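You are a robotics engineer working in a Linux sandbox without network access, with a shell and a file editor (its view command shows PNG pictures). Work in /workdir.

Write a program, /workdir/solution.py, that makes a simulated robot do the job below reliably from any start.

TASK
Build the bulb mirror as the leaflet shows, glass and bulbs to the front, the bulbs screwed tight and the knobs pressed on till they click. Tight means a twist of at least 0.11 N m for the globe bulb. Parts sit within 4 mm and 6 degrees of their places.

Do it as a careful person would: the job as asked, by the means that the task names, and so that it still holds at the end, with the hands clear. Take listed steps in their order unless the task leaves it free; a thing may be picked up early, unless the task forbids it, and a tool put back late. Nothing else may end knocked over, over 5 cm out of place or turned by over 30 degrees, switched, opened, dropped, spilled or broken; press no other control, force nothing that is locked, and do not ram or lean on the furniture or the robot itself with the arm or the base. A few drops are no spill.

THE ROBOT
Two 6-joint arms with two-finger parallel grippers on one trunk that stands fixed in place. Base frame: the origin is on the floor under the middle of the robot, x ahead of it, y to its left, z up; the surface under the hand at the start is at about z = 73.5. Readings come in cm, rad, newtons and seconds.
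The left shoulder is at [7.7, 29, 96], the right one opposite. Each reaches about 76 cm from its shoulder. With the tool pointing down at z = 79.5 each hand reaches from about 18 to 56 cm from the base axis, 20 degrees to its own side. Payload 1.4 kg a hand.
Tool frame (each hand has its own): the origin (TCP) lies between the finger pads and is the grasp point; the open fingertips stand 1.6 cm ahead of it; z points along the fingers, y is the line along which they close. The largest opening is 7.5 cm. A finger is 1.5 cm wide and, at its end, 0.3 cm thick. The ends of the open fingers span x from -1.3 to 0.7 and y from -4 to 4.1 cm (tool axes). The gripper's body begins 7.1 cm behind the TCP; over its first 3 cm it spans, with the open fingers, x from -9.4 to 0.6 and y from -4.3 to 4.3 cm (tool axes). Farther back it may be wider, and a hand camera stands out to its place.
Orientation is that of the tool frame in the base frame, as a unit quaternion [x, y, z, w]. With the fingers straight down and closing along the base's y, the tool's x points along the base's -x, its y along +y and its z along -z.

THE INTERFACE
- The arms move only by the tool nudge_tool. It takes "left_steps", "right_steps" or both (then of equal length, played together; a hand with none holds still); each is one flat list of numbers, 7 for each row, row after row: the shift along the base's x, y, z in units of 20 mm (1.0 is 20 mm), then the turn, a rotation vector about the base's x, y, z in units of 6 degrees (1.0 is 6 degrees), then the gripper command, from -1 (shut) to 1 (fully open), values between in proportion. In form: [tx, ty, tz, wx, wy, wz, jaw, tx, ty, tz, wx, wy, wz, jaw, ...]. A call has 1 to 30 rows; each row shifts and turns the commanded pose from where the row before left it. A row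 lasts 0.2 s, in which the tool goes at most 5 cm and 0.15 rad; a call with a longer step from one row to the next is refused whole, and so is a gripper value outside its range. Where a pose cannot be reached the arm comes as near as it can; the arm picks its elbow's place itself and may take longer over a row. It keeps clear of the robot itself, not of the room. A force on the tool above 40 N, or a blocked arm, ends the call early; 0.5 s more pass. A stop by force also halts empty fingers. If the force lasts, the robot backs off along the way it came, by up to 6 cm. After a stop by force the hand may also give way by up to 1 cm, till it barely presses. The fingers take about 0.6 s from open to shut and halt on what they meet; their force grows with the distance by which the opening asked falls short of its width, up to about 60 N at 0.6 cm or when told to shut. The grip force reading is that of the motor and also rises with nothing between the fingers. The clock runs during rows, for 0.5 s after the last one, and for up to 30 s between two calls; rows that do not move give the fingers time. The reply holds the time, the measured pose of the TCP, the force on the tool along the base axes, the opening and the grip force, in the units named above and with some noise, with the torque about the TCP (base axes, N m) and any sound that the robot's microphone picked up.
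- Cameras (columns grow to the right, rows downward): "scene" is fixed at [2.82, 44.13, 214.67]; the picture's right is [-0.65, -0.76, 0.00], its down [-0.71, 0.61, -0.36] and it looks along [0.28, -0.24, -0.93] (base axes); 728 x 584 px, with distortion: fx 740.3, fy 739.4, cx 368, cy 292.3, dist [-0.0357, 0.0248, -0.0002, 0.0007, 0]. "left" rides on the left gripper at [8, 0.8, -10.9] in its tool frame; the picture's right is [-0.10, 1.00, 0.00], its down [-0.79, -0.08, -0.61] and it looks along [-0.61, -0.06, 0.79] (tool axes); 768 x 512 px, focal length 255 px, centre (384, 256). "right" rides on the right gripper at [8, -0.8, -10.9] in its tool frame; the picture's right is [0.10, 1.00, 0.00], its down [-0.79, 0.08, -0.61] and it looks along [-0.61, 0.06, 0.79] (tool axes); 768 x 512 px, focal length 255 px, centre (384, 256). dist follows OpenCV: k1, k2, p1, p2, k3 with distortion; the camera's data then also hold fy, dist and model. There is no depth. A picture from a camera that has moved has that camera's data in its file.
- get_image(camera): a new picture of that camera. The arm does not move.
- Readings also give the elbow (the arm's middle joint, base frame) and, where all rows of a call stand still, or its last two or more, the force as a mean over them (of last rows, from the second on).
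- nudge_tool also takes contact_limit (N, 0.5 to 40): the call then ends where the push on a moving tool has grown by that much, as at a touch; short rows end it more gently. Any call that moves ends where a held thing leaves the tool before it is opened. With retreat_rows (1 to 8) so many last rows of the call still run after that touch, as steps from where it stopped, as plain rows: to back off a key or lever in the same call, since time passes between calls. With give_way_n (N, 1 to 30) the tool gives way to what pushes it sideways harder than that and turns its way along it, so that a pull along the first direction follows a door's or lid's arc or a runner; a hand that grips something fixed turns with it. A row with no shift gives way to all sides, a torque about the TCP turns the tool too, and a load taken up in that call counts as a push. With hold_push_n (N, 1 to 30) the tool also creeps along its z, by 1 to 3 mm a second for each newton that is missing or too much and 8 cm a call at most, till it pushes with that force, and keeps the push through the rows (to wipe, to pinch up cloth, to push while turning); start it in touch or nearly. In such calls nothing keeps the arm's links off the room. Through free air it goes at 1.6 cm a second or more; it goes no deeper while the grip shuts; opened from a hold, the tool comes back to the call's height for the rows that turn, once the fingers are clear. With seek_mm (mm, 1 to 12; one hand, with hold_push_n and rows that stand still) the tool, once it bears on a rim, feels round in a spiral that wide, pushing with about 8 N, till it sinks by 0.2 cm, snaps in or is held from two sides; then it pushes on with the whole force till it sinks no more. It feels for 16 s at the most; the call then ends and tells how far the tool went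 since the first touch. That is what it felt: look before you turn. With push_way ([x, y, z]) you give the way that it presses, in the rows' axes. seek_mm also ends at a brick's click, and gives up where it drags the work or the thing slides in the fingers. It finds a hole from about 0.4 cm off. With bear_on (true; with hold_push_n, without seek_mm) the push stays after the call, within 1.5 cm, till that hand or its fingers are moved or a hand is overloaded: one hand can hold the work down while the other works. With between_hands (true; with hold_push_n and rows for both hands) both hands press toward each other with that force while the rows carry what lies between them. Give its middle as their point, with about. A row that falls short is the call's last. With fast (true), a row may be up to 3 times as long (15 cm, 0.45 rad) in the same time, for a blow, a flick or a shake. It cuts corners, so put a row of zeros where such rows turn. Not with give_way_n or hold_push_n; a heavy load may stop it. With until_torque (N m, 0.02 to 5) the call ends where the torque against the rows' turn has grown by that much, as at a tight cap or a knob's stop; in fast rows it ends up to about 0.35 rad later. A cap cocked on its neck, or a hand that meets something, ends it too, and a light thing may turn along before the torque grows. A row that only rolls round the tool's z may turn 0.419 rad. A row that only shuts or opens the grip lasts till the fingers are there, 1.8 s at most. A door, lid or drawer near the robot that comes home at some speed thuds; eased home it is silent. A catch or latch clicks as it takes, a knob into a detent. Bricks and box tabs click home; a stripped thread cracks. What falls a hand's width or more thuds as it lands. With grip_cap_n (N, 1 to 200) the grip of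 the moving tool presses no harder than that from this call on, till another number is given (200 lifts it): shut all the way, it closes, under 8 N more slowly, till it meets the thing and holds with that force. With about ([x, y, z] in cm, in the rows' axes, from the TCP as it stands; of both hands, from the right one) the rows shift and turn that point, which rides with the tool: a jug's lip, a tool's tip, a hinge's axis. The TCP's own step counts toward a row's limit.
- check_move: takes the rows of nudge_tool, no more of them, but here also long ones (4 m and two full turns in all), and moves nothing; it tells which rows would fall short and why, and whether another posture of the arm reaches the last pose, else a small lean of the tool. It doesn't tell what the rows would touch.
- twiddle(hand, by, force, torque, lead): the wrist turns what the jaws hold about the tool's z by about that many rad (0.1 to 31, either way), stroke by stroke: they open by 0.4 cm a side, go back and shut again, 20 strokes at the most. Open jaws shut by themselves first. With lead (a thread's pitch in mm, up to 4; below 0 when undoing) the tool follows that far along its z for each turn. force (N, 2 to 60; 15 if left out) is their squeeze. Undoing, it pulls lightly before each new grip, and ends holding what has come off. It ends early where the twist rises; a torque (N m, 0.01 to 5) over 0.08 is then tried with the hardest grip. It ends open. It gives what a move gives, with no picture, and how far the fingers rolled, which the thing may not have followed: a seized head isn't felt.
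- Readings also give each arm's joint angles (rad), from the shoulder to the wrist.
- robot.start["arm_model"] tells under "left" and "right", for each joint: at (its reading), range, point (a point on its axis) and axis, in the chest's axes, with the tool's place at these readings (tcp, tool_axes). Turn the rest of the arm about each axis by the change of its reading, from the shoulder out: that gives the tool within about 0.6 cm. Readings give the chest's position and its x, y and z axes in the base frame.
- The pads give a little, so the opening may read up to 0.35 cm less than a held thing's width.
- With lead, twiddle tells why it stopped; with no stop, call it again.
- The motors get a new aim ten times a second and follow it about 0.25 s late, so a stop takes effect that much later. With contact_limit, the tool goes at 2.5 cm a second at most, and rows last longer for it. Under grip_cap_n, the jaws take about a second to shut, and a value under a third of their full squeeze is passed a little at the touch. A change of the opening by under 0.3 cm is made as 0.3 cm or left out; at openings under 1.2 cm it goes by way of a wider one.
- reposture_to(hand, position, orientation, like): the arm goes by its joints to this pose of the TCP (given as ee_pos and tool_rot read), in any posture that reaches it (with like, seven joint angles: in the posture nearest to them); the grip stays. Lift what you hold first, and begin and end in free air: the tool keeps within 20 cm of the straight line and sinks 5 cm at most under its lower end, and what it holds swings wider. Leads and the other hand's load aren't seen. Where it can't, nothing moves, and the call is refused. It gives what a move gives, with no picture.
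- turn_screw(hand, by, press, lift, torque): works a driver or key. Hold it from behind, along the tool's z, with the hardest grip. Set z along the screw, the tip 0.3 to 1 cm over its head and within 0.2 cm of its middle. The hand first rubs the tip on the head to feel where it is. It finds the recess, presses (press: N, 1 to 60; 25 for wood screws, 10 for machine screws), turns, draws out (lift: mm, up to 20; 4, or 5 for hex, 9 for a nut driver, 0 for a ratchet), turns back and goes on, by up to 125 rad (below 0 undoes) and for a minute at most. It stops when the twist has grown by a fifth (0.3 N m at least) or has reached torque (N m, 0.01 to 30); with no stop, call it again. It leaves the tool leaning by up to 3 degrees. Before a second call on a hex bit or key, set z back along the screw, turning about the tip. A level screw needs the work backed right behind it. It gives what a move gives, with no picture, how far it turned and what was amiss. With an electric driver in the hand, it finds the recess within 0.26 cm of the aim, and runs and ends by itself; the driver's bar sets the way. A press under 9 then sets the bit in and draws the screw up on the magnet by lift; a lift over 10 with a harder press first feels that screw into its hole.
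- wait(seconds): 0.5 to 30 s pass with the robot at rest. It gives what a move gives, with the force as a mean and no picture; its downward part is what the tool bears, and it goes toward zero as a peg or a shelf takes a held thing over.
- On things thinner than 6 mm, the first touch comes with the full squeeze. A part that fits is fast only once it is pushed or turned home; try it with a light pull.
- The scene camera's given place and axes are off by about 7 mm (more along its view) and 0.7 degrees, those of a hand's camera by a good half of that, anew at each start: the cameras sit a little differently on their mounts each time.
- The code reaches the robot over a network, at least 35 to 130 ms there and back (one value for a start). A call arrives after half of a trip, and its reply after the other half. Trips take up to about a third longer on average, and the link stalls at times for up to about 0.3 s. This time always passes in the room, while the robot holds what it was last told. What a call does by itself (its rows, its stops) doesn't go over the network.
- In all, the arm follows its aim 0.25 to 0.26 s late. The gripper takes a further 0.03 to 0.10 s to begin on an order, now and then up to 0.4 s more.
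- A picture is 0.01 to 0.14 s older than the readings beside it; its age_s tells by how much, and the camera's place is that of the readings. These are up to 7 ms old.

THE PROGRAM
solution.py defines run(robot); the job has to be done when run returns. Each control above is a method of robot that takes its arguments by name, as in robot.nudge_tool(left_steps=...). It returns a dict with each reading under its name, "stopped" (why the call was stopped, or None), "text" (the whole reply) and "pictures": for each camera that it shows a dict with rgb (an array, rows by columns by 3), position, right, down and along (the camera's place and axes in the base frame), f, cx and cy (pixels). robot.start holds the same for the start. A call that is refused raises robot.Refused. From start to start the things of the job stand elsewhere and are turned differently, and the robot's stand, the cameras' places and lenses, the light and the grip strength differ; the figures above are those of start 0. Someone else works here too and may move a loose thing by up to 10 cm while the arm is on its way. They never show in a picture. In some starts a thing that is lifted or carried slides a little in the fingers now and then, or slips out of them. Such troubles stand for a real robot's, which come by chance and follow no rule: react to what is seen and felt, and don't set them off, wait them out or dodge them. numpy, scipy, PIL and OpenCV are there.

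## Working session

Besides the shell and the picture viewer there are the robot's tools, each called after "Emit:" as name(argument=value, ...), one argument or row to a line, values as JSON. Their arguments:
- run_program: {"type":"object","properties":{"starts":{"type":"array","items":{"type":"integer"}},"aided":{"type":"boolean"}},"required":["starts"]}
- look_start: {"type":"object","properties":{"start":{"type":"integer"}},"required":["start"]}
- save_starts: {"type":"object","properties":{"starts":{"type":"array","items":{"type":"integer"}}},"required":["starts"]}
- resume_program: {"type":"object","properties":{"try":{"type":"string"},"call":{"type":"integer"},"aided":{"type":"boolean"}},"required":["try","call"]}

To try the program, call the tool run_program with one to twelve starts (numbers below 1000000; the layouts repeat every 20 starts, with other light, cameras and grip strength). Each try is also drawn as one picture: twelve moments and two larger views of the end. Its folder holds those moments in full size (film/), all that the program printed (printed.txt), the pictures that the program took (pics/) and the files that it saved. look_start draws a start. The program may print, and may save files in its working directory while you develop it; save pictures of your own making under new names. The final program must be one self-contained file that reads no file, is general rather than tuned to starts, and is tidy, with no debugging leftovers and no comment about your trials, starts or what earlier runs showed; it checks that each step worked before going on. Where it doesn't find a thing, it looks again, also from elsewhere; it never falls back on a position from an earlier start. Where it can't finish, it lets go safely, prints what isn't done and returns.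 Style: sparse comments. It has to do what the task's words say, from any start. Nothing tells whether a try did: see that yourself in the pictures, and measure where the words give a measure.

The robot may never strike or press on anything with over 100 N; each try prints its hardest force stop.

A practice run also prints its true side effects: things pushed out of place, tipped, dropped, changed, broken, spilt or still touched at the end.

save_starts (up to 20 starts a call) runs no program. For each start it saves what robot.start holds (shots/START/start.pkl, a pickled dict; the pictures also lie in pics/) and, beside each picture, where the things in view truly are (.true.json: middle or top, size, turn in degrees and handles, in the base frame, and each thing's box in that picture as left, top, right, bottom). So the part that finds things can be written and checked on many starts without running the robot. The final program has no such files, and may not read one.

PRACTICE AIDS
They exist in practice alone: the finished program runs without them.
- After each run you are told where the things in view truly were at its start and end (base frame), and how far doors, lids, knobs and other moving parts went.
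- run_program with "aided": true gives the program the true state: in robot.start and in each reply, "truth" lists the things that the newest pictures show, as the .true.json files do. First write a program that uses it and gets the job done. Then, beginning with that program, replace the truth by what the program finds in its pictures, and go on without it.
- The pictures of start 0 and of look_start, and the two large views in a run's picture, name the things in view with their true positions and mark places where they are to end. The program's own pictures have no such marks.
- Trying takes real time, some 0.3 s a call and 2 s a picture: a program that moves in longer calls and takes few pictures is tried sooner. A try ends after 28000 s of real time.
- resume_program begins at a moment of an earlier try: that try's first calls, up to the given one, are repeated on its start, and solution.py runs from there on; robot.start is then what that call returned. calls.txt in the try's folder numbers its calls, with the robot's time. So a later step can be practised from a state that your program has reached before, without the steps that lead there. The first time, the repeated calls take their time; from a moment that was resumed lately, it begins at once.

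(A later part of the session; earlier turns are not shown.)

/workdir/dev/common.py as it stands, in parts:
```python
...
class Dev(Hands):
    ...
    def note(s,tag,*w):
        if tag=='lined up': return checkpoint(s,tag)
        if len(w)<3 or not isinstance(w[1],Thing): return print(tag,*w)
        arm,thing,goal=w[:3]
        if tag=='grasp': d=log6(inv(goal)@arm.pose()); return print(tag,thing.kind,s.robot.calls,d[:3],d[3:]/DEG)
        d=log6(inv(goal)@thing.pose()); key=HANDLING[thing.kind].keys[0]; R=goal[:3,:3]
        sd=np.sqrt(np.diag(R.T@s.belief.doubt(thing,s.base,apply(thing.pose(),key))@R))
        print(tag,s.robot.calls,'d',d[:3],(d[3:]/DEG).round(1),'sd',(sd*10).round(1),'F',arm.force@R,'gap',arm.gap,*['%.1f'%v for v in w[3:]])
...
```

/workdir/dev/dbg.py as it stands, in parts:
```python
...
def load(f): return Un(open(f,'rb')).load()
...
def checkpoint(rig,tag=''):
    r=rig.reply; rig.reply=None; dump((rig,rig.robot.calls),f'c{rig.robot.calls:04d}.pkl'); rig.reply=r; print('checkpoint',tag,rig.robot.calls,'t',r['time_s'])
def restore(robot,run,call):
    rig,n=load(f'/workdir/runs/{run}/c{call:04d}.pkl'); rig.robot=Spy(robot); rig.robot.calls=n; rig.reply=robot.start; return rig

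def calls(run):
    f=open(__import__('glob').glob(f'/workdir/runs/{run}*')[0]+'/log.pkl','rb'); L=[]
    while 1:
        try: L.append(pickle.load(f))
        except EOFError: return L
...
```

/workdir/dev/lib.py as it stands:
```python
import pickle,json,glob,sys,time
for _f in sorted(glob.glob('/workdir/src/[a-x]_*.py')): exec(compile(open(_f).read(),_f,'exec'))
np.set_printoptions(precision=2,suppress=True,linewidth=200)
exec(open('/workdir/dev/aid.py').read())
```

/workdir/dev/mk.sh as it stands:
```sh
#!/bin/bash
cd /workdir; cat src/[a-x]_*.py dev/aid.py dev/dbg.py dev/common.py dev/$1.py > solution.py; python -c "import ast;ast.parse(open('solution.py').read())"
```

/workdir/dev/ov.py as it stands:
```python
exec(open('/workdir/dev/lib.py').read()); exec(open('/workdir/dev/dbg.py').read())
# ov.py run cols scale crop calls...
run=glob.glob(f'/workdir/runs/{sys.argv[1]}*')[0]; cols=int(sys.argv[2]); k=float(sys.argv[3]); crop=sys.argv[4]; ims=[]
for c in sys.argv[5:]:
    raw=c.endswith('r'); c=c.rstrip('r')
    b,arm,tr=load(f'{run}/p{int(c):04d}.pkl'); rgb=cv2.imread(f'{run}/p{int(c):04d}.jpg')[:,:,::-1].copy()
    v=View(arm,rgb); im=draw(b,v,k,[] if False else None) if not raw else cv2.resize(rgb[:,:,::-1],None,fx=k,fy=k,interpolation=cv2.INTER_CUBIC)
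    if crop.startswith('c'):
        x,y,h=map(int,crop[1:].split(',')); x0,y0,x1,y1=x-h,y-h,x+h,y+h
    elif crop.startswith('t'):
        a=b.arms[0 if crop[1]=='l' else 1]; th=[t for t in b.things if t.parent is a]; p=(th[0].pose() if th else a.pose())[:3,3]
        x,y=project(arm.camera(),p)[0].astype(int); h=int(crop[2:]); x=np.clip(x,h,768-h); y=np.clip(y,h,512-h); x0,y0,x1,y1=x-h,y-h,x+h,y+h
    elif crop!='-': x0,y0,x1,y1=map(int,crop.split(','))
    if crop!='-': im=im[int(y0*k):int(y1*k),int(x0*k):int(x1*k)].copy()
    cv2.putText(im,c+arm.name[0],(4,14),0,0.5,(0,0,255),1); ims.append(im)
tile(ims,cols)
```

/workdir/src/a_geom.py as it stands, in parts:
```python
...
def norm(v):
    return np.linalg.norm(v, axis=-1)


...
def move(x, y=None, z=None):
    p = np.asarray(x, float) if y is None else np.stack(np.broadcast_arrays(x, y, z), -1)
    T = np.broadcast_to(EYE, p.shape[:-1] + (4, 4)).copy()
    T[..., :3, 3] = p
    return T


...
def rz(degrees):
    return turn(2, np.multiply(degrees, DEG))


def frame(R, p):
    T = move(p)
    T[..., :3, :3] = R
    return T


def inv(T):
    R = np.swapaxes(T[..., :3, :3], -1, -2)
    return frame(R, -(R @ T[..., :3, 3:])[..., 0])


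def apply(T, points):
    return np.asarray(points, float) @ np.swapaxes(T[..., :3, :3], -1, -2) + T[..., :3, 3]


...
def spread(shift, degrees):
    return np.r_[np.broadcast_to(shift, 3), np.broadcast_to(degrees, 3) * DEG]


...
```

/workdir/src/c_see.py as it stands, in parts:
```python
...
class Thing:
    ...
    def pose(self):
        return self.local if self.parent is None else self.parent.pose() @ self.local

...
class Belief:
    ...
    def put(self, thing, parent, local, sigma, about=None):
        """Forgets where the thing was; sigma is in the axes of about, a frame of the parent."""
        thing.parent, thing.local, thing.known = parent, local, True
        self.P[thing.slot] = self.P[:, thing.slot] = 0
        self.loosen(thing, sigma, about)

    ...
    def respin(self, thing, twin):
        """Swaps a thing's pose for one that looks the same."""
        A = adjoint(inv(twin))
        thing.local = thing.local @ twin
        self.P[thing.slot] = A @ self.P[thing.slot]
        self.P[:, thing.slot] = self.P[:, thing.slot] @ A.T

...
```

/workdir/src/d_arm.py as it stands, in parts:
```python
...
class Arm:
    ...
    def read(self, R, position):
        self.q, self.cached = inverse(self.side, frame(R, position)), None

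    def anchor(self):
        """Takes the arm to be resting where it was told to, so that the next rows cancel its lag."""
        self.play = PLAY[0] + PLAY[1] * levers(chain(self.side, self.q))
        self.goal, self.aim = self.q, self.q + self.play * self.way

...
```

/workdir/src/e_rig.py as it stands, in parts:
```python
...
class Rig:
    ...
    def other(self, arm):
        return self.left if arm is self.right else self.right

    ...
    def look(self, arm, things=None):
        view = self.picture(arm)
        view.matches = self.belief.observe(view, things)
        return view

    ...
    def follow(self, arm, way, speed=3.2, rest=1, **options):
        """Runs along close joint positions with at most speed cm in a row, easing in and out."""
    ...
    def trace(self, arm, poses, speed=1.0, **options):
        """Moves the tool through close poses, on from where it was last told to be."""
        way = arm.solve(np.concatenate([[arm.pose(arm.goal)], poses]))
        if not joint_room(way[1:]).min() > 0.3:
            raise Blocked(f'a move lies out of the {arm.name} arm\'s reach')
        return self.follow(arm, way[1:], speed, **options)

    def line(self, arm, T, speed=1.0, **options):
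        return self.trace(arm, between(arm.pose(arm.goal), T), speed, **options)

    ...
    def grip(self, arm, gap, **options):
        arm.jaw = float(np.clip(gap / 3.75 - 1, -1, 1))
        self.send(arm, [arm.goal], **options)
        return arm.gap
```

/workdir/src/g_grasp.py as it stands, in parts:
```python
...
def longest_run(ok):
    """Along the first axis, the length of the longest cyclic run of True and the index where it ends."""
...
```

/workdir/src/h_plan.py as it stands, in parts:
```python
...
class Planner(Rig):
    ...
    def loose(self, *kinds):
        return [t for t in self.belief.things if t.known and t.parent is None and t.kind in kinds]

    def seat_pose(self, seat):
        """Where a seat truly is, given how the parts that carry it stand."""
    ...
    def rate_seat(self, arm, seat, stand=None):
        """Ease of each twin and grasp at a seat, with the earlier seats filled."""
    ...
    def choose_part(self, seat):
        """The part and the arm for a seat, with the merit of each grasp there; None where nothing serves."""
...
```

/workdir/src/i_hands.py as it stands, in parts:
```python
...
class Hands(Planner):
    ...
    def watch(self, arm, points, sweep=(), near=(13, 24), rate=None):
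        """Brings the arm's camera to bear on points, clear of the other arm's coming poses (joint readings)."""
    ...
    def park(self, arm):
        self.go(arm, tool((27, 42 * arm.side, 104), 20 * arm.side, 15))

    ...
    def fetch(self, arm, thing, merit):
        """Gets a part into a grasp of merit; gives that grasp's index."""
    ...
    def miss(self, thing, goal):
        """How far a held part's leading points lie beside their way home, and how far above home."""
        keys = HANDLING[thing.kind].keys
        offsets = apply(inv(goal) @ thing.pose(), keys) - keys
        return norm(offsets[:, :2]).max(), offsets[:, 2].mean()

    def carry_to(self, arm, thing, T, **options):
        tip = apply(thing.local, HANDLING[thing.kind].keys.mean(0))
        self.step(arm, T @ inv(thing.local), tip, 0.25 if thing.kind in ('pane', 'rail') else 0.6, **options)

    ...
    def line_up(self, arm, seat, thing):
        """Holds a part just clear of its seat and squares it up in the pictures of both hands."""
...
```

View /workdir/runs/015_start14/film.png

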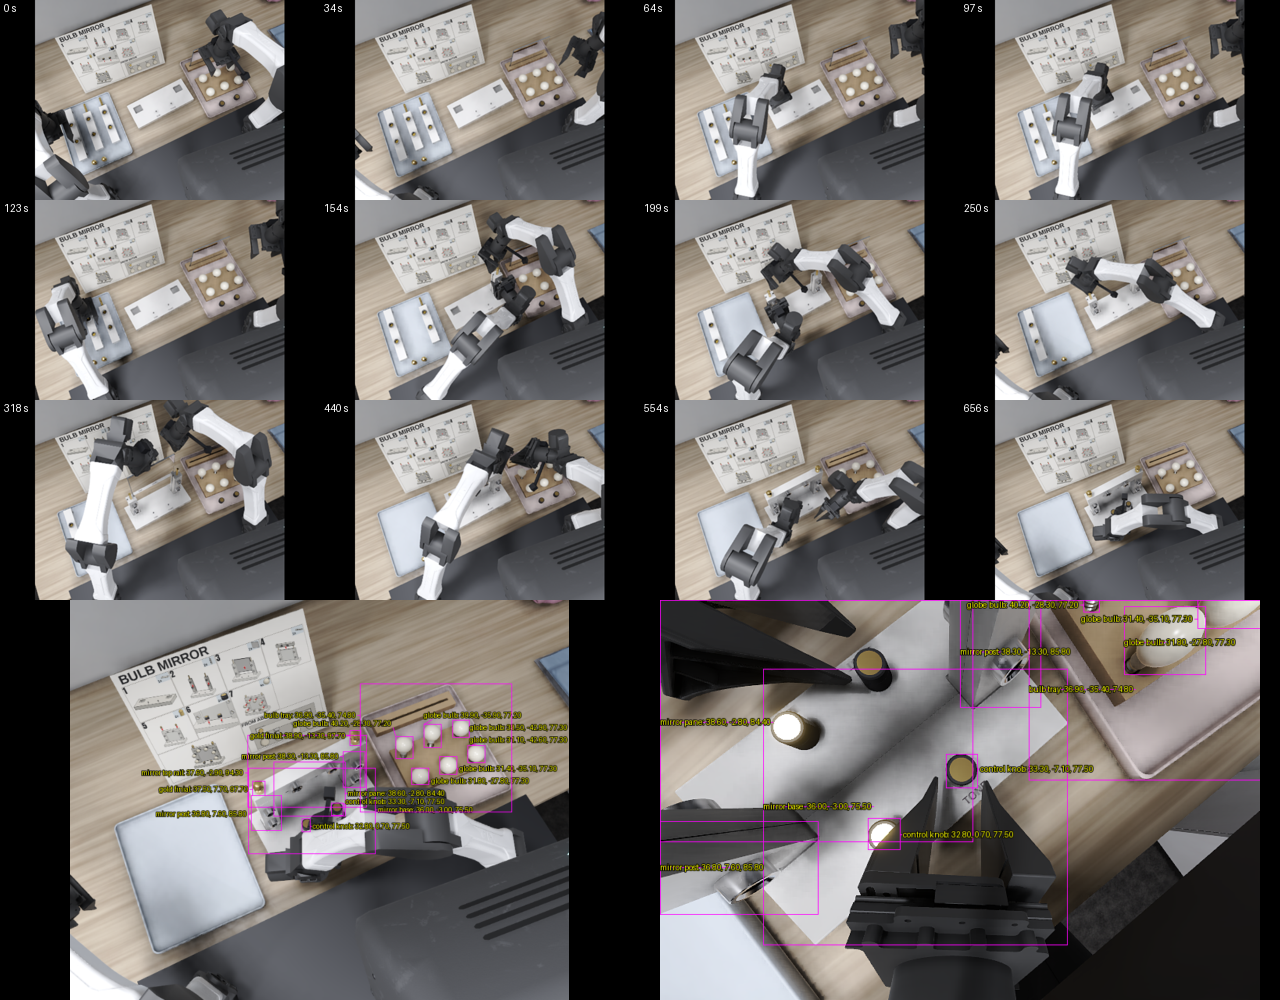

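```bash
cd /workdir; grep "^  look" runs/015_start14/printed.txt | awk '$2>150' | cut -c1-170 | grep bu | head -60; cat > /tmp/a.py <<'E'
exec(open('/workdir/dev/lib.py').read()); exec(open('/workdir/dev/dbg.py').read())
L=calls('015_start14')
for n,name,k,r in L:
    if name=='nudge_tool' and (17<=n<=42 or 350<=n<=357 or 370<=n<=386):
        a='left' if 'left_steps' in k else 'right'; rows=np.reshape(k[a+'_steps'],(-1,7))
        print(n,a[0],len(rows),rows[:,:3].sum(0)*2,rows[:,3:6].sum(0)*6,np.array(r[a+'_ee_pos']),np.array(r[a+'_force']),np.array(r[a+'_torque']),r[a+'_finger_gap'], r['text'].split('\n')[-1][:60] if 'heard' in r['text'] else '')
print([r['text'] for n,name,k,r in L if n==355][0])
E
python /tmp/a.py
```

```text
  look 162 r bu0.66/1/2 pa0.57/2/1 kn0.87/2/1 kn0.92/1/1 bu0.82/1/1 bu0.69/1/1 bu0.87/1/1 bu0.90/0/1 bu0.80/0/1
  look 164 r bu0.67/1/1 pa0.57/3/1 kn0.85/1/1 kn0.93/0/0 bu0.78/1/1 bu0.68/0/1 bu0.87/1/0 bu0.91/0/0 bu0.76/0/0
  look 170 r bu0.24/2/1 kn0.25/1/2 kn0.54/8/2 bu0.06/2/2 bu0.05/1/2 bu0.09/1/2 bu0.05/0/1 bu0.05/0/1 bu0.12/1/1 pa0.84/1/3
  look 172 r po0.62/1/2 ba0.92/3/1 bu0.15/1/1 kn0.19/1/1 kn0.16/2/1 bu0.03/0/0 bu0.04/0/1 bu0.09/0/1 bu0.15/0/1 pa0.80/0/3
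  look 175 l po0.76/2/1 ba0.90/2/1 bu0.31/1/0 kn0.31/1/0 kn0.30/1/0 bu0.11/0/0 bu0.20/0/0 bu0.11/0/0 bu0.17/0/0 bu0.13/0/0 pa0.73/1/5
  look 177 l po0.72/2/1 ba0.90/1/0 bu0.30/0/0 kn0.34/1/0 kn0.35/1/0 bu0.10/0/0 bu0.25/0/0 bu0.14/0/0 bu0.13/0/0 pa0.70/1/1
  look 183 l po0.74/1/1 ba0.89/2/0 bu0.28/1/0 kn0.28/0/0 kn0.32/1/0 bu0.09/0/0 bu0.16/0/0 bu0.15/0/0 pa0.69/1/5
  look 186 l po0.79/2/1 ba0.92/1/1 bu0.34/1/0 kn0.38/1/0 bu0.16/1/0 bu0.13/0/0 pa0.71/0/3
  look 190 r po0.69/3/1 po0.55/2/2 ba0.84/1/0 bu0.41/1/0 fr0.69/1/0 bu0.29/0/0 bu0.29/0/0 bu0.15/0/0 bu0.11/0/0 bu0.14/0/0 pa0.74/2/6
  look 193 r po0.68/1/3 po0.82/1/1 ba0.84/1/0 pa0.96/1/3 bu0.30/1/0 fr0.88/0/0
  look 195 l po0.84/0/1 pa0.70/0/1 ba0.94/1/0 bu0.38/2/0 kn0.34/1/0 bu0.15/0/0 bu0.18/0/0
  look 196 r po0.66/2/0 po0.78/2/0 pa0.95/1/2 ba0.85/1/0 bu0.30/1/0 fr0.87/0/0
  look 211 r po0.47/2/0 po0.69/1/0 ba0.83/1/0 bu0.29/1/0 fr0.88/0/0
  look 214 l po0.87/2/1 po0.69/1/2 ba0.83/1/0 bu0.33/0/0 kn0.29/0/0 kn0.39/0/0 bu0.31/0/0 pa0.77/0/3
  look 215 r po0.46/1/0 po0.78/1/0 ba0.82/1/0 bu0.29/1/0 fr0.86/0/0 pa0.68/1/2
  look 228 l po0.54/1/2 po0.74/1/2 ba0.73/1/1 bu0.39/0/0 ra0.81/1/1 pa0.68/1/2 bu0.14/0/0
  look 235 l po0.59/1/1 po0.75/1/1 ra0.86/1/0 pa0.78/0/1 ba0.72/1/0 bu0.32/0/0 bu0.27/0/0
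  look 252 l po0.51/1/1 po0.71/1/1 pa0.89/0/1 ba0.76/2/0 bu0.20/0/0 ra0.70/1/3
  look 267 l po0.58/2/2 ra0.69/2/1 bu0.28/2/1 kn0.15/1/1 kn0.18/2/1 bu0.08/0/0 bu0.14/0/1 bu0.17/0/1 bu0.18/1/0 fi0.64/1/1 bu0.14/0/0 bu0.15/1/1
  look 270 r po0.51/1/2 ra0.57/0/1 ba0.85/2/1 bu0.27/2/1 fi0.59/1/2 bu0.02/0/1 bu0.03/0/1 bu0.19/1/1
  look 272 l po0.59/1/1 ra0.77/1/1 fi0.63/1/0 bu0.24/2/1 kn0.17/1/1 kn0.16/1/1 bu0.12/0/0 bu0.15/0/1 bu0.17/0/1 bu0.20/0/0 bu0.17/0/0 bu0.19/1/1
  look 273 r po0.53/1/0 ra0.57/1/0 fi0.61/0/1 ba0.84/1/0 bu0.24/2/0 bu0.01/0/1 bu0.03/0/1 bu0.21/1/1
  look 285 r po0.23/0/0 ra0.04/0/0 ba0.72/1/0 bu0.20/1/0 bu0.01/0/1 bu0.02/0/1 bu0.17/1/1
  look 288 l po0.55/1/2 ra0.68/1/1 bu0.18/1/1 kn0.16/1/1 kn0.19/0/1 bu0.10/0/0 bu0.14/0/1 bu0.19/0/1 bu0.23/0/0 bu0.19/0/0 bu0.23/0/1 fi0.65/1/2
  look 289 r po0.44/1/0 ra0.54/1/0 fi0.71/0/1 ba0.79/1/0 bu0.22/2/0 bu0.01/0/1 bu0.02/0/1 bu0.20/1/1
  look 303 l po0.72/1/2 ra0.66/1/1 fi0.80/0/0 ba0.90/1/0 kn0.32/0/0 bu0.16/0/0 bu0.25/0/0 fi0.72/1/1
  look 309 l po0.79/2/1 ra0.66/1/0 fi0.80/0/0 fi0.64/0/0 ba0.92/1/0 bu0.37/1/0 kn0.39/0/0 bu0.13/0/0
  look 322 l po0.75/1/1 ra0.65/1/0 fi0.82/0/0 ba0.90/1/0 kn0.44/0/0 bu0.13/0/0 fi0.75/1/2
  look 328 l bu0.32/2/3 kn0.27/1/2 kn0.34/2/1 bu0.15/3/3 bu0.19/2/2 bu0.40/1/1 bu0.16/2/2
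  look 331 l bu0.33/2/2 kn0.38/1/1 bu0.11/4/3 bu0.19/1/2 bu0.16/0/2 kn0.90/1/1
  look 337 l bu0.33/4/2 kn0.27/4/1 bu0.23/2/3 bu0.09/1/2 bu0.27/2/1 bu0.23/1/2 bu0.16/1/1
  look 339 l po0.67/1/1 po0.72/1/1 pa0.90/1/0 ba0.58/1/0 bu0.44/1/0 kn0.28/1/0 bu0.26/0/0 bu0.20/0/0 bu0.29/1/0 bu0.15/0/0 bu0.23/0/0 bu0.23/0/0
  look 344 l po0.73/0/1 po0.74/2/1 pa0.95/0/0 ba0.48/1/0 bu0.42/1/0 kn0.82/1/1 fr0.62/0/1 kn0.25/1/0 bu0.31/0/0 bu0.26/1/0 bu0.38/1/0 bu0.10/0/0 bu0.16/0/0
  look 359 l po0.76/1/1 po0.74/0/0 pa0.93/0/0 ba0.55/1/0 bu0.46/0/0 fr0.54/1/1 kn0.32/1/0 bu0.32/1/0 bu0.25/0/0 bu0.46/1/0 bu0.07/0/0 bu0.25/0/0 kn0.82/1/2
  look 365 r bu0.29/5/2 kn0.23/6/2 bu0.06/2/4 bu0.10/1/2 bu0.10/2/3 bu0.44/6/2 bu0.23/3/2
  look 368 r bu0.27/4/2 bu0.11/1/2 bu0.10/1/3 bu0.39/5/2 bu0.22/0/2 kn0.94/1/1
  look 373 r bu0.14/1/2 bu0.15/2/2 bu0.11/3/3 bu0.45/6/2 bu0.22/1/2 kn0.96/0/2
  look 376 r po0.67/2/2 pa0.86/1/0 ba0.75/1/0 bu0.01/0/1 kn0.94/0/0
  look 386 r po0.62/1/3 pa0.53/2/1 ba0.71/5/0 bu0.17/2/1 bu0.31/1/1 bu0.24/1/1 kn0.93/0/6
  look 388 r po0.81/0/2 pa0.95/0/1 ba0.78/1/0 bu0.11/0/1 kn0.94/1/1 bu0.24/0/1 bu0.23/1/1
  look 393 r po0.74/2/2 pa0.93/0/1 ba0.79/2/0 bu0.19/0/1 bu0.05/0/1 bu0.15/1/1 kn0.95/1/2
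  look 395 r po0.57/1/2 po0.78/1/2 pa0.13/0/1 ba0.84/1/1 bu0.17/0/0 fr0.78/0/0 bu0.09/0/1 bu0.08/0/1 bu0.05/0/1 bu0.07/0/1 kn0.96/0/1
  look 398 r po0.53/1/1 po0.77/1/1 pa0.16/0/1 ba0.86/1/0 bu0.14/0/0 fr0.72/0/0 kn0.96/0/0 bu0.08/0/1 bu0.05/0/1 bu0.05/1/1 bu0.01/0/1
  look 418 r po0.54/1/2 po0.77/1/2 pa0.35/0/1 ba0.82/4/1 bu0.13/0/0 fr0.74/0/0 bu0.05/0/1 bu0.08/1/1 bu0.07/0/1 kn0.95/1/1
17 l 1 [0. 0. 0.] [0. 0. 0.] [ 27.07  42.83 104.32] [-0.7 -0.5 -0.5] [ 0.02 -0.01 -0.04] 3.51 
18 l 20 [ 13.47 -36.51 -23.41] [  10.99   11.45 -104.92] [40.26  6.18 81.05] [-1.6  1.3  0.6] [-0.06  0.06  0.03] 3.51 
20 l 6 [-0.44 -0.09 -1.94] [ 0.63  0.79 -0.47] [39.96  6.07 79.09] [-1.   0.4  1.4] [-0.02 -0.02  0.02] 3.51 
22 l 7 [-0.12 -0.1  -2.32] [-0.04 -0.05 -0.21] [39.94  5.89 76.68] [-0.4  0.4  0.5] [0.01 0.   0.  ] 3.51 
23 l 2 [0.08 0.01 0.48] [-0.32 -0.4   0.08] [39.96  5.96 76.75] [ 1.7 -0.4  0.4] [-0.04  0.02  0.03] 3.51 
24 l 1 [0. 0. 0.] [0. 0. 0.] [39.96  6.05 76.77] [ 3.7 -3.1  0.7] [0.62 0.51 0.16] 2.22 
25 l 6 [-0.13  3.2  -0.05] [-0.23  0.04 -3.21] [40.03  7.41 76.79] [ 3.  -7.1  0.2] [0.29 0.64 0.68] 2.26 
26 l 1 [0. 0. 0.] [0. 0. 0.] [40.05  7.93 76.83] [-0.4 -4.4 -0.2] [-0.01 -0.02  0.13] 3.55 
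27 l 7 [-0.21  0.39  4.09] [ 0.37  0.58 -0.  ] [39.62  9.59 80.83] [ 0.4 -1.3 -0.5] [-0.04  0.01  0.02] 3.55 
29 l 1 [0. 0. 0.] [0. 0. 0.] [39.61  9.59 80.84] [ 0.8 -0.7 -0.5] [-0.02 -0.03  0.01] 3.55 
30 l 4 [ 0.32 -2.14 -0.11] [ 0.71 -0.23  5.14] [40.18  7.44 81.11] [-1.9  1.1  0.8] [ 0.03  0.   -0.01] 3.55 
32 l 6 [-0.32 -0.71 -2.09] [-1.9   0.84 -0.33] [39.86  6.97 79.19] [ 0.2 -0.1  1.4] [ 0.02 -0.01  0.02] 3.55 
34 l 7 [-0.07  0.07 -2.45] [0.05 0.06 0.01] [39.83  7.05 76.69] [0.5 0.6 1.5] [ 0.01  0.   -0.04] 3.55 
35 l 1 [0. 0. 0.] [0. 0. 0.] [39.84  7.02 76.67] [0.5 0.5 4.1] [-0.11  0.07 -0.06] 2.22 
36 l 5 [0.33 2.21 0.39] [ 0.43 -1.16 -4.59] [39.97  7.52 76.8 ] [ 1.6 -9.3  4.3] [0.46 0.58 0.66] 2.22 
37 l 1 [0. 0. 0.] [0. 0. 0.] [40.15  8.14 76.81] [-1.5 -2.5  0.1] [ 0.   -0.01  0.11] 3.55 
38 l 7 [-0.19  0.38  4.1 ] [ 0.39  0.58 -0.  ] [39.71  9.35 80.66] [ 0.3 -0.7  0.7] [-0.04  0.05 -0.01] 3.55 
40 l 1 [0. 0. 0.] [0. 0. 0.] [39.71  9.35 80.67] [ 1.6 -1.7 -0.6] [-0.02  0.01  0.  ] 3.55 
41 l 4 [ 0.17 -1.78  0.03] [ 0.91 -0.25  4.97] [40.01  7.43 80.95] [-2.6  1.7  0. ] [-0.02 -0.03  0.  ] 3.55 
350 l 3 [-0.06  0.05 -0.55] [ 0.51  0.41 -0.02] [31.47  0.26 80.64] [ 0.2 -0.2  0. ] [ 0.    0.02 -0.01] 2.38 
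351 l 4 [ 0.1   0.05 -0.44] [-0.12 -0.1   0.16] [31.69  0.27 80.38] [-0.1  0.8  1.5] [0.02 0.02 0.  ] 2.38 
352 l 3 [-0.02  0.06 -0.4 ] [0.09 0.07 0.04] [31.75  0.33 79.95] [-0.4  0.3  0.9] [0.01 0.   0.02] 2.38 
353 l 3 [-0.08  0.01 -0.4 ] [ 0.01  0.   -0.08] [31.7   0.25 79.61] [-1.3  2.1  4.9] [0.02 0.05 0.02] 2.38 
354 l 3 [-0.04  0.03 -0.38] [ 0.29  0.23 -0.02] [31.66  0.21 79.55] [-9.4  9.  16.5] [0.02 0.12 0.03] 2.38 
355 l 3 [-0.15 -0.16 -0.35] [-0.37  1.14 -0.98] [31.77  0.3  79.48] [-8.5  6.7 13.1] [-0.04 -0.05  0.06] 2.38 stopped in row 3 (left hand): the force on the tool passed i
357 l 1 [0. 0. 0.] [0. 0. 0.] [31.75  0.32 79.43] [-0.6  1.  -0.1] [ 0.01  0.01 -0.02] 3.39 
370 r 1 [0. 0. 0.] [0. 0. 0.] [ 24.63 -38.46  75.98] [-2.5  1.7  5.4] [-0.04 -0.05 -0.01] 2.38 
371 r 10 [-0.07  0.12  4.16] [ 0.19  0.37 -0.52] [ 24.72 -38.43  80.  ] [ 0.8 -0.7 -1.2] [0.   0.   0.03] 2.38 
372 r 1 [0. 0. 0.] [0. 0. 0.] [ 24.72 -38.43  80.  ] [ 0.7  0.1 -0.5] [-0.01 -0.03  0.  ] 2.38 
374 r 30 [-2.12 22.6  -2.04] [ 18.08  -1.49 181.59] [ 22.45 -16.12  78.14] [0.3 0.  0.9] [ 0.    0.02 -0.01] 2.38 
375 r 1 [0. 0. 0.] [0. 0. 0.] [ 22.48 -16.1   78.13] [0.9 0.4 1.2] [-0.02 -0.02 -0.03] 2.38 
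377 r 6 [-0.12  0.05 -1.65] [0.58 0.39 0.6 ] [ 22.28 -16.06  76.35] [-1.1  0.3  0.5] [-0.07 -0.03  0.02] 2.38 
378 r 4 [ 0.11  0.04 -0.41] [ 0.19 -0.21 -0.11] [ 22.35 -15.95  76.03] [-0.3  0.1  0.6] [-0.01  0.    0.  ] 2.38 
379 r 3 [ 0.04 -0.08 -0.4 ] [-0.13  0.14 -0.23] [ 22.44 -16.07  75.61] [-0.9  0.   1.1] [ 0.   -0.04 -0.02] 2.38 
380 r 3 [-0.08  0.09 -0.37] [-0.21  0.41 -1.7 ] [ 22.46 -16.01  75.55] [-1.5 -2.  24.1] [ 0.13 -0.28  0.08] 2.38 
381 r 2 [-0.05 -0.15  0.44] [-0.24  0.17  1.11] [ 22.51 -15.98  75.63] [-0.3  0.5 -0.8] [ 0.02 -0.02 -0.02] 2.38 
382 r 1 [0. 0. 0.] [0. 0. 0.] [ 22.53 -16.03  75.63] [0.2 0.8 0.6] [0.02 0.   0.  ] 3.47 
383 r 8 [ 0.06 -0.62  3.46] [ 0.09  0.   -0.  ] [ 22.45 -16.67  78.93] [ 0.2 -0.5 -0.8] [-0.02 -0.01 -0.01] 3.47 
384 r 1 [0. 0. 0.] [0. 0. 0.] [ 22.47 -16.67  78.93] [-0.3 -0.4  0.2] [-0.02 -0.04 -0.02] 3.47 
385 r 12 [0.74 3.19 0.77] [-51.86   0.99   4.83] [ 23.15 -13.21  79.67] [-0.3 -1.2  0.1] [ 0.02  0.01 -0.03] 3.47 
time_s: 564.0
left_ee_pos: [31.77, 0.3, 79.48]
left_tool_rot: [0.335, 0.836, -0.162, 0.403]
left_force: [-8.5, 6.7, 13.1]
left_torque: [-0.04, -0.05, 0.06]
left_finger_gap: 2.38
left_grip_force: 59.0
left_joint angles: [0.89, 0.389, 0.0, 2.527, -0.668, 1.672, 0.08]
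left_elbow: [13.59, 20.69, 120.39]
right_ee_pos: [24.66, -7.1, 84.33]
right_tool_rot: [0.711, -0.455, -0.384, -0.374]
right_force: [-1.0, 0.3, 0.4]
right_torque: [-0.01, 0.0, 0.01]
right_finger_gap: 1.36
right_grip_force: 0.0
right_joint angles: [0.442, 0.106, 0.0, 2.632, -0.019, 0.487, -1.304]
right_elbow: [10.29, -27.91, 122.28]
left joints allow a turn about the tool's z of: [2.094, -1.92]
chest position: [-0.02, 0.02, 96.01]
chest axes: [[1.0, 0.0, 0.0004], [0.0, 1.0, -0.0002], [-0.0004, 0.0002, 1.0]]
heard: snap
stops so far: 1, the hardest at 41 N
stopped in row 3 (left hand): the force on the tool passed its limit at 41 N (the readings are from after the stop); the commanded pose is now the measured one
```

```bash
cd /workdir; cat > dev/cl.py <<'E'
exec(open('/workdir/dev/lib.py').read()); exec(open('/workdir/dev/dbg.py').read())
L=calls(sys.argv[1]); lo,hi=int(sys.argv[2]),int(sys.argv[3])
for n,name,k,r in L:
    if name=='nudge_tool' and lo<=n<=hi:
      for a in ('left','right'):
        if a+'_steps' not in k: continue
        rows=np.reshape(k[a+'_steps'],(-1,7))
        print(n,a[0],len(rows),rows[:,:3].sum(0)*2,(rows[:,3:6].sum(0)*6).round(1),'p',np.array(r[a+'_ee_pos']),'F',np.array(r[a+'_force']),'T',np.array(r[a+'_torque']),r[a+'_finger_gap'],*[l[:70] for l in r['text'].split('\n') if l.startswith(('heard','stopped'))],{x:y for x,y in k.items() if 'steps' not in x} or '')
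    elif name!='get_image' and lo<=n<=hi: print(n,name,k)
E
python dev/cl.py 015_start14 160 171; python dev/ov.py 015_start14 3 0.7 - 162 164 170
```

```text
160 l 28 [-5.43 35.26 18.15] [-8.2 59.1 33.3] p [ 27.58  42.61 104.23] F [ 0.   0.1 -0.9] T [0.03 0.01 0.  ] 4.56 
161 r 24 [  0.1  -48.71  15.03] [  20.7   48.4 -115. ] p [ 46.23 -43.18  93.79] F [-0.9  0.7 -0.3] T [-0.04 -0.01  0.  ] 2.61 
163 r 6 [ 0.75  0.45 -2.26] [ 1.  -0.7  0.3] p [ 46.71 -42.58  91.48] F [-2.4  1.3 -0.3] T [-0.01  0.02  0.  ] 2.61 
165 r 6 [ 0.35  0.63 -1.86] [-0.3 -0.4  0.3] p [ 47.1  -42.03  89.72] F [ 0.4 -0.9 -0.2] T [-0.01  0.04  0.01] 2.61 
166 r 3 [0.05 0.07 0.24] [-0.3 -0.4 -0.2] p [ 47.07 -41.92  89.49] F [ 0.4  0.  -0.3] T [-0.02  0.03  0.04] 2.61 
167 r 1 [0. 0. 0.] [0. 0. 0.] p [ 46.91 -41.81  89.57] F [ 0.6 -3.1 -0.5] T [0.   0.17 0.01] 0.74 {'grip_cap_n': 12}
168 r 8 [-0.21  0.17  4.14] [0.3 0.6 0. ] p [ 47.   -42.15  93.4 ] F [-0.2  0.2 -2.2] T [-0.14  0.01 -0.01] 0.39 
169 r 1 [0. 0. 0.] [0. 0. 0.] p [ 46.98 -42.08  93.5 ] F [-0.1  0.7 -2.2] T [-0.12 -0.01 -0.01] 0.35 {'grip_cap_n': 55}
171 r 11 [-2.93 24.18  1.46] [ 9.2  3.5 14.2] p [ 44.02 -17.93  94.79] F [ 2.8 -0.2 -1.7] T [-0.15 -0.04  0.02] 0.35 
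```

View /workdir/v/a.png

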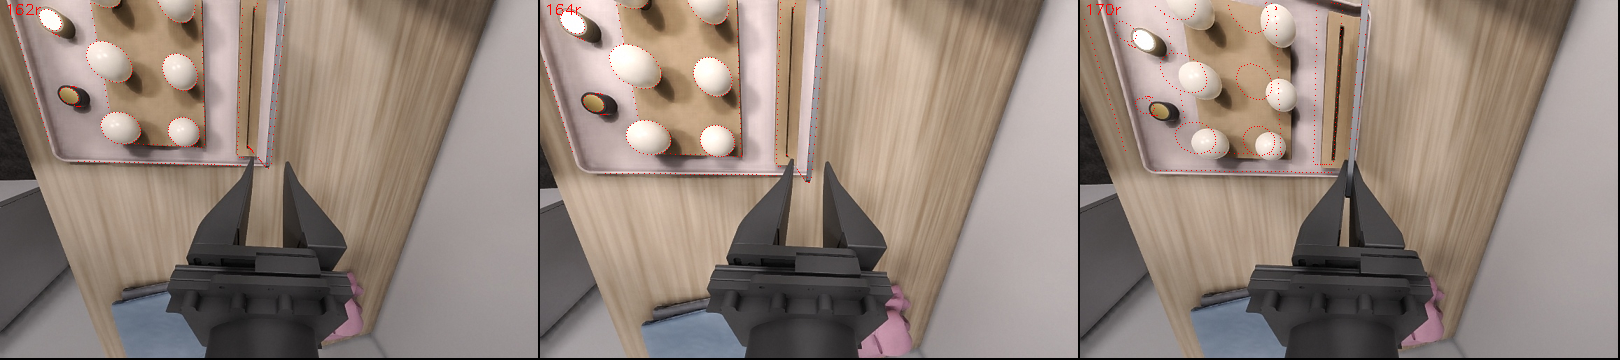

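```bash
cd /workdir; ls -l --time-style=full-iso runs/015_start14 | awk '{print $7,$9}' | sed -n '2,4p;$p'; ls -l --time-style=full-iso runs/015_start14/p0419.jpg runs/015_start14/printed.txt runs/015_start9/printed.txt runs/015_start14/film.png| awk '{print $7,$9}'; tail -3 runs/015_start14/calls.txt | cut -c1-200; python - <<'E'
exec(open('/workdir/dev/lib.py').read()); exec(open('/workdir/dev/dbg.py').read())
b,arm,tr=load('/workdir/runs/015_start14/p0418.pkl')
for t in tr[:12]: print(t)
E
du -sh runs; df -h /workdir | tail -1
```

```text
12:23:39.903672386 c0016.pkl
12:24:46.146432094 c0073.pkl
12:25:00.946955593 c0084.pkl
12:23:07.168795132 solution.py
00:00:00.000000000 runs/015_start14/film.png
12:36:50.407305908 runs/015_start14/p0419.jpg
12:36:50.410462642 runs/015_start14/printed.txt
12:27:47.950439762 runs/015_start9/printed.txt
417 655.6 s nudge_tool
418 655.7 s get_image
419 655.9 s get_image
{'name': 'mirror base', 'centre': [36.0, -3.0, 75.5], 'size': [29.0, 12.0, 4.1], 'yaw': -86.0, 'tilt': 0, 'foot_top_z': [73.5, 77.6]}
{'name': 'mirror post', 'centre': [38.3, -13.3, 85.8], 'size': [3.6, 23.1, 4.3], 'yaw': -87.0, 'tilt': 90, 'foot_top_z': [74.3, 97.4]}
{'name': 'mirror post', 'centre': [36.8, 7.6, 85.8], 'size': [3.6, 23.1, 4.3], 'yaw': -85.0, 'tilt': 90, 'foot_top_z': [74.3, 97.4]}
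{'name': 'mirror top rail', 'centre': [37.6, -2.9, 94.3], 'size': [24.6, 3.6, 4.3], 'yaw': -86.0, 'tilt': 90, 'foot_top_z': [92.5, 96.1]}
{'name': 'gold finial', 'centre': [38.9, -13.3, 97.7], 'size': [2.1, 2.1, 3.3], 'yaw': 123.0, 'tilt': 0, 'foot_top_z': [96.1, 99.4]}
{'name': 'gold finial', 'centre': [37.5, 7.7, 97.7], 'size': [2.1, 2.1, 3.3], 'yaw': -70.0, 'tilt': 0, 'foot_top_z': [96.1, 99.4]}
{'name': 'mirror pane', 'centre': [38.6, -2.8, 84.4], 'size': [18.4, 0.4, 15.9], 'yaw': -86.0, 'tilt': 0, 'foot_top_z': [76.5, 92.4]}
{'name': 'globe bulb', 'centre': [31.8, -27.8, 77.3], 'size': [4.0, 4.0, 6.4], 'yaw': -93.0, 'tilt': 0, 'foot_top_z': [74.1, 80.4]}
{'name': 'globe bulb', 'centre': [31.4, -35.1, 77.3], 'size': [4.0, 4.0, 6.4], 'yaw': -93.0, 'tilt': 0, 'foot_top_z': [74.1, 80.4]}
{'name': 'globe bulb', 'centre': [31.1, -42.6, 77.3], 'size': [4.0, 4.0, 6.4], 'yaw': -94.0, 'tilt': 0, 'foot_top_z': [74.1, 80.4]}
{'name': 'globe bulb', 'centre': [40.2, -28.3, 77.2], 'size': [4.0, 4.0, 6.4], 'yaw': -93.0, 'tilt': 23, 'foot_top_z': [73.4, 81.1]}
{'name': 'globe bulb', 'centre': [39.9, -35.9, 77.2], 'size': [4.0, 4.0, 6.4], 'yaw': -95.0, 'tilt': 27, 'foot_top_z': [73.3, 81.2]}
637M	runs
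/dev/vda        252G  2.3G   79G   3% /
```

```bash
cd /workdir; cat > dev/x7.py <<'E'
LIMIT=1500
def bulb_truth(s,p):
    b=[t for t in s.robot.last if 'globe' in t['name']]
    t=min(b,key=lambda t:norm(np.array(t['centre'])-p),default=None)
    return t and {k:v for k,v in t.items() if k not in('name','size','box')}
def swing(s,arm,F,angle,adv,**o):
    T0=arm.pose(arm.goal); u=np.linspace(0,1,int(abs(angle)/2)+2)[1:]
    return s.trace(arm,F@rz(-angle*u)@move(0,0,-adv*u)@inv(F)@T0,1.5,**o)
@guarded
def run(robot):
    s=restore(robot,'015_start14',419); b=s.belief
    for t in s.loose('bulb','bulb tray'): b.put(t,None,move(1.6,-.8,0)@t.local,spread((.7,.7,.05),(.3,.3,2)))
    s.park(s.left); s.park(s.right)
    p=s.loose('bulb tray')[0].pose()[:3,3]+Z*4
    s.watch(s.right,p+np.array([(5,5,0),(5,-5,0),(-5,5,0),(-5,-5,0)]),near=(20,28),rate=lambda u:u[:,2]); s.look(s.right)
    for k in range(8,14):
        seat=s.seats[k]; print(k,[(a.name,seat.merit(s.rate_seat(a,seat))[0].round(1)) for a in b.arms])
    seat=s.seats[8]; c=s.choose_part(seat)
    if c is None: seat=s.seats[9]; c=s.choose_part(seat)
    thing,arm,merit=c; print('SEAT',arm.name,merit.max().round(1))
    j=s.fetch(arm,thing,merit); ease=s.rate_seat(arm,seat); tw=seat.merit(ease)[1][j]; n=longest_run(ease>0)[0][j]; print('run',n,'grasp',j)
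    b.respin(thing,inv(seat.how.twins[tw])); checkpoint(s,'fetched')
    s.line_up(arm,seat,thing); checkpoint(s,'lined')
    goal=lambda: s.seat_pose(seat); axis=goal()[:3,2]; f0=arm.force@axis
    for i in range(14):
        h=s.miss(thing,goal())[1]; s.carry_to(arm,thing,goal()@move(0,0,h-.2)); s.note('press',arm,thing,goal())
        if arm.force@axis-f0>2.5: break
    s.look(s.other(arm)); print(bulb_truth(s,thing.pose()[:3,3])); s.note('in',arm,thing,goal()); checkpoint(s,'in')
    R=goal()[:3,:3]; span=15*(n-1); total=0
    for stroke in range(12):
        F=frame(R,thing.pose()[:3,3]); start=arm.goal.copy(); done=False
        for i in range(int(span//30)):
            swing(s,arm,F,30,0.015); total+=30
            tq=(arm.torque+np.cross(arm.pose()[:3,3]-thing.pose()[:3,3],arm.force)/100)@R
            print(s.robot.calls,total,'F',arm.force@R,'T',tq,'p',apply(inv(goal()),thing.pose()[:3,3]),arm.gap)
            if abs(tq[2])>0.3: done=True; break
        s.look(s.other(arm)); print(bulb_truth(s,thing.pose()[:3,3]))
        if done: break
        if stroke==0:
            checkpoint(s,'stroke'); q=arm.goal.copy(); s.line(arm,move(axis*.4)@arm.pose(arm.goal)); print('pull',arm.force@R,apply(inv(goal()),thing.pose()[:3,3])); s.follow(arm,[q],1.)
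        s.grip(arm,5.0); hold=thing.local; p=thing.pose()[:3,3]
        arm.anchor(); F=frame(R,p); swing(s,arm,F,-30*(i+1),0)
        s.grip(arm,0,grip_cap_n=20); arm.anchor(); print('regrip',arm.gap,arm.force@R)
    checkpoint(s,'tight')
E
dev/mk.sh x7
```

```text
(no output)
```

Emit:
resume_program(
  try="015_start14",
  call=419,
  aided=true,
)

```text
start 14: the program ran to its end; ended at 669 s after 5 calls; force stops 1, the hardest at 41 N; side effects: none; picture: runs/016_start14/film.png
truly, at the start (base frame, cm): mirror base middle [36.0, -4.3, 75.5], turned -87.0 degrees; mirror post middle [39.7, 28.5, 76.0], turned -91.0 degrees; mirror post middle [39.5, 20.8, 76.0], turned -91.0 degrees; mirror top rail middle [39.2, 36.4, 76.0], turned -1.0 degrees; gold finial middle [23.9, 33.1, 75.5], turned -91.0 degrees; gold finial middle [23.4, 28.7, 75.5], turned 94.0 degrees; mirror pane middle [46.8, -34.9, 82.1], turned -92.0 degrees; globe bulb middle [30.1, -27.0, 77.3], turned -92.0 degrees; globe bulb middle [29.8, -34.4, 77.3], turned -92.0 degrees; globe bulb middle [29.6, -41.8, 77.3], turned -92.0 degrees; globe bulb middle [37.6, -27.3, 77.3], turned -92.0 degrees; globe bulb middle [37.3, -34.7, 77.3], turned -92.0 degrees; globe bulb middle [37.1, -42.0, 77.3], turned -92.0 degrees; control knob middle [23.5, -30.2, 74.8], turned -92.0 degrees; control knob middle [23.2, -38.2, 74.8], turned -92.0 degrees; bulb tray middle [35.3, -34.6, 74.8], turned -92.0 degrees
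truly, at the end (base frame, cm): mirror base middle [36.0, -3.0, 75.5], turned -86.0 degrees; mirror post middle [38.3, -13.3, 85.8], turned -87.0 degrees; mirror post middle [36.8, 7.6, 85.8], turned -85.0 degrees; mirror top rail middle [37.6, -2.9, 94.3], turned -86.0 degrees; gold finial middle [38.9, -13.3, 97.7], turned 123.0 degrees; gold finial middle [37.5, 7.7, 97.7], turned -70.0 degrees; mirror pane middle [38.6, -2.8, 84.4], turned -86.0 degrees; globe bulb middle [31.8, -27.8, 77.3], turned -93.0 degrees; globe bulb middle [31.4, -35.1, 77.3], turned -93.0 degrees; globe bulb middle [40.2, -28.3, 77.2], turned -93.0 degrees; globe bulb middle [39.9, -35.9, 77.2], turned -95.0 degrees; globe bulb middle [38.5, -42.9, 77.3], turned -93.0 degrees; control knob middle [32.8, 0.7, 77.5], turned -41.0 degrees; control knob middle [33.3, -7.1, 77.5], turned 137.0 degrees; bulb tray middle [36.9, -35.4, 74.8], turned -93.0 degrees; frame parts tray middle [36.8, 28.8, 74.3], turned -91.0 degrees
  look 424 r po0.79/0/1 kn0.98/1/1 ba0.76/3/0 kn0.94/0/1 bu0.49/2/10 bu0.91/2/11 bu0.62/1/12 bu0.83/1/15 bu0.84/2/10 bu0.86/0/13
8 [('left', array([-10.2,  -9.8,  -9.4,  -9. ,  -9.4,  -9.8, -10.2])), ('right', array([-10.2,  -9.8,  -9.4,  -9. ,  -9.4,  -9.8, -10.2]))]
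9 [('left', array([-10.2,  -9.8,  -9.4,  -9. ,  -9.4,  -9.8, -10.2])), ('right', array([-10.2,  -9.8,  -9.4,  -9. ,  -9.4,  -9.8, -10.2]))]
10 [('left', array([-10.2,  -9.8,  -9.4,  -9. ,  -9.4,  -9.8, -10.2])), ('right', array([-10.2,  -9.8,  -9.4,  -9. ,  -9.4,  -9.8, -10.2]))]
11 [('left', array([-10.2,  -9.8,  -9.4,  -9. ,  -9.4,  -9.8, -10.2])), ('right', array([-10.2,  -9.8,  -9.4,  -9. ,  -9.4,  -9.8, -10.2]))]
12 [('left', array([ 0.5, -9.8, -9.4, -9. , -9.4, -9.8,  0.4])), ('right', array([-10.2,  -9.8,  -9.4,  -9. ,  -9.4,  -9.8,   0.5]))]
13 [('left', array([  0.4,   0.6,  -9.4,  -9. ,  -9.4,  -9.8, -10.2])), ('right', array([-10.2,  -9.8,  -9.4,  -9. ,  -9.4,  -9.8,   0.3]))]
Traceback (most recent call last):
  File "solution.py", line 1906, in run
    try: f(robot)
         ~^^^^^^^
  File "solution.py", line 1929, in run
    thing,arm,merit=c; print('SEAT',arm.name,merit.max().round(1))
    ^^^^^^^^^^^^^^^
TypeError: cannot unpack non-iterable NoneType object
```

```bash
cd /workdir; grep -v "^  look\|^near\|^seen\|^press" runs/015_start9/printed.txt | cut -c1-170 | head -30; python dev/cl.py 015_start9 22 40 | cut -c1-160
```

```text
checkpoint seeded 16 t 40.2
STAND [40.6  11.03] 30.00000000000001
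drag left 10 10
base [42.38 11.98] 30.667643302125487
drag left 4 4
base [42.22 11.99] 31.508877729330322
drag left 4 4
base [42.14 11.99] 31.805768908292542
drag left 4 4
base [42.08 11.98] 31.999448661526493
drag left 4 4
base [42.   11.95] 32.380865662803394
checkpoint stand 76 t 114.1
SEAT 0 post right 1.7
grasp post 83 [-0.15  0.03 -0.02] [-0.25 -0.24 -0.07]
grasp post 96 [-0.64  0.35 -1.49] [-1.59 -5.39  0.27]
checkpoint fetched 100 t 150.8
checkpoint lined up 113 t 176.8
checkpoint lined up 128 t 198.8
left 142 d [-0.    0.02 -0.01] [-0.1 -0.   0. ] sd [0.3 0.2 0.2] F [-0.14  1.63 -0.4 ] gap 4.54
checkpoint seat 0 142 t 212.9
STAND [40.6  11.03] 30.00000000000002
drag left 4 4
base [41.93 11.95] 32.5810400772275
drag left 3 3
base [41.92 11.94] 32.76391447792619
drag left 3 3
base [41.89 11.94] 32.78468382023081
drag left 3 3
base [41.84 11.95] 32.94416754839004
22 l 7 [ 0.05 -0.04 -2.51] [ 0.  -0.3 -0.1] p [48.5  24.03 76.68] F [-0.2 -0.2  0.8] T [0.   0.02 0.02] 3.5 
23 l 3 [-0.05 -0.26 -0.18] [ 0.  -0.1  1.4] p [48.44 23.83 76.5 ] F [-0.3  0.6  0.6] T [-0.02  0.06  0.  ] 3.5 
24 l 1 [0. 0. 0.] [0. 0. 0.] p [48.45 23.84 76.45] F [-5.2  1.4  0.6] T [-0.18 -0.49 -0.1 ] 2.24 {'grip_cap_n': 55}
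25 l 13 [-9.04 -1.07  0.26] [ 0.2 -0.2 15.8] p [41.16 23.62 76.88] F [8.2 3.9 8.1] T [-0.32  0.99  0.28] 2.29 
26 l 1 [0. 0. 0.] [0. 0. 0.] p [40.71 23.38 76.68] F [3.1 2.5 1.9] T [ 0.   -0.04  0.02] 3.5 
27 l 7 [-0.49 -0.05  4.16] [0.2 0.7 0. ] p [39.08 22.93 80.43] F [-0.6 -0.2 -1.2] T [ 0.   -0.01 -0.01] 3.49 
29 l 1 [0. 0. 0.] [0. 0. 0.] p [39.08 22.92 80.44] F [ 0.2  0.7 -0.7] T [-0.04 -0.03 -0.04] 3.49 
30 l 3 [ 1.82  0.52 -0.17] [-2.   0.6 -0.1] p [40.93 23.28 80.52] F [-0.5 -0.8 -1. ] T [-0.04 -0.04  0.01] 3.49 
32 l 6 [ 0.35  0.93 -1.54] [ 1.4 -1.   0.1] p [41.   23.97 79.11] F [-1.5  0.2  1.3] T [-0.01  0.03  0.05] 3.49 
34 l 7 [-0.02  0.1  -2.49] [0.1 0.2 0.1] p [41.04 24.04 76.69] F [-0.7  0.8  0.6] T [-0.01  0.02  0.03] 3.49 
35 l 3 [ 0.16 -0.23 -0.17] [-0.  -0.1 -0.3] p [41.   24.02 76.51] F [-1.7 -0.5  0.6] T [-0.04  0.02  0.02] 3.49 
36 l 1 [0. 0. 0.] [0. 0. 0.] p [40.98 23.94 76.53] F [ 1.4 -0.7  1.4] T [-0.17  0.42  0.07] 2.24 {'grip_cap_n': 55}
37 l 5 [-1.68 -1.07  0.2 ] [-0.  -0.2  0.3] p [40.61 23.64 76.84] F [6.3 5.  7.8] T [-0.63  0.77  0.34] 2.26 
38 l 1 [0. 0. 0.] [0. 0. 0.] p [40.28 23.35 76.73] F [1.8 1.8 1.8] T [ 0.   -0.04  0.08] 3.47 
39 l 7 [-0.41 -0.01  4.17] [0.2 0.7 0. ] p [39.28 23.17 80.52] F [ 0.4 -0.8 -1.1] T [ 0.   -0.03 -0.01] 3.46 
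```

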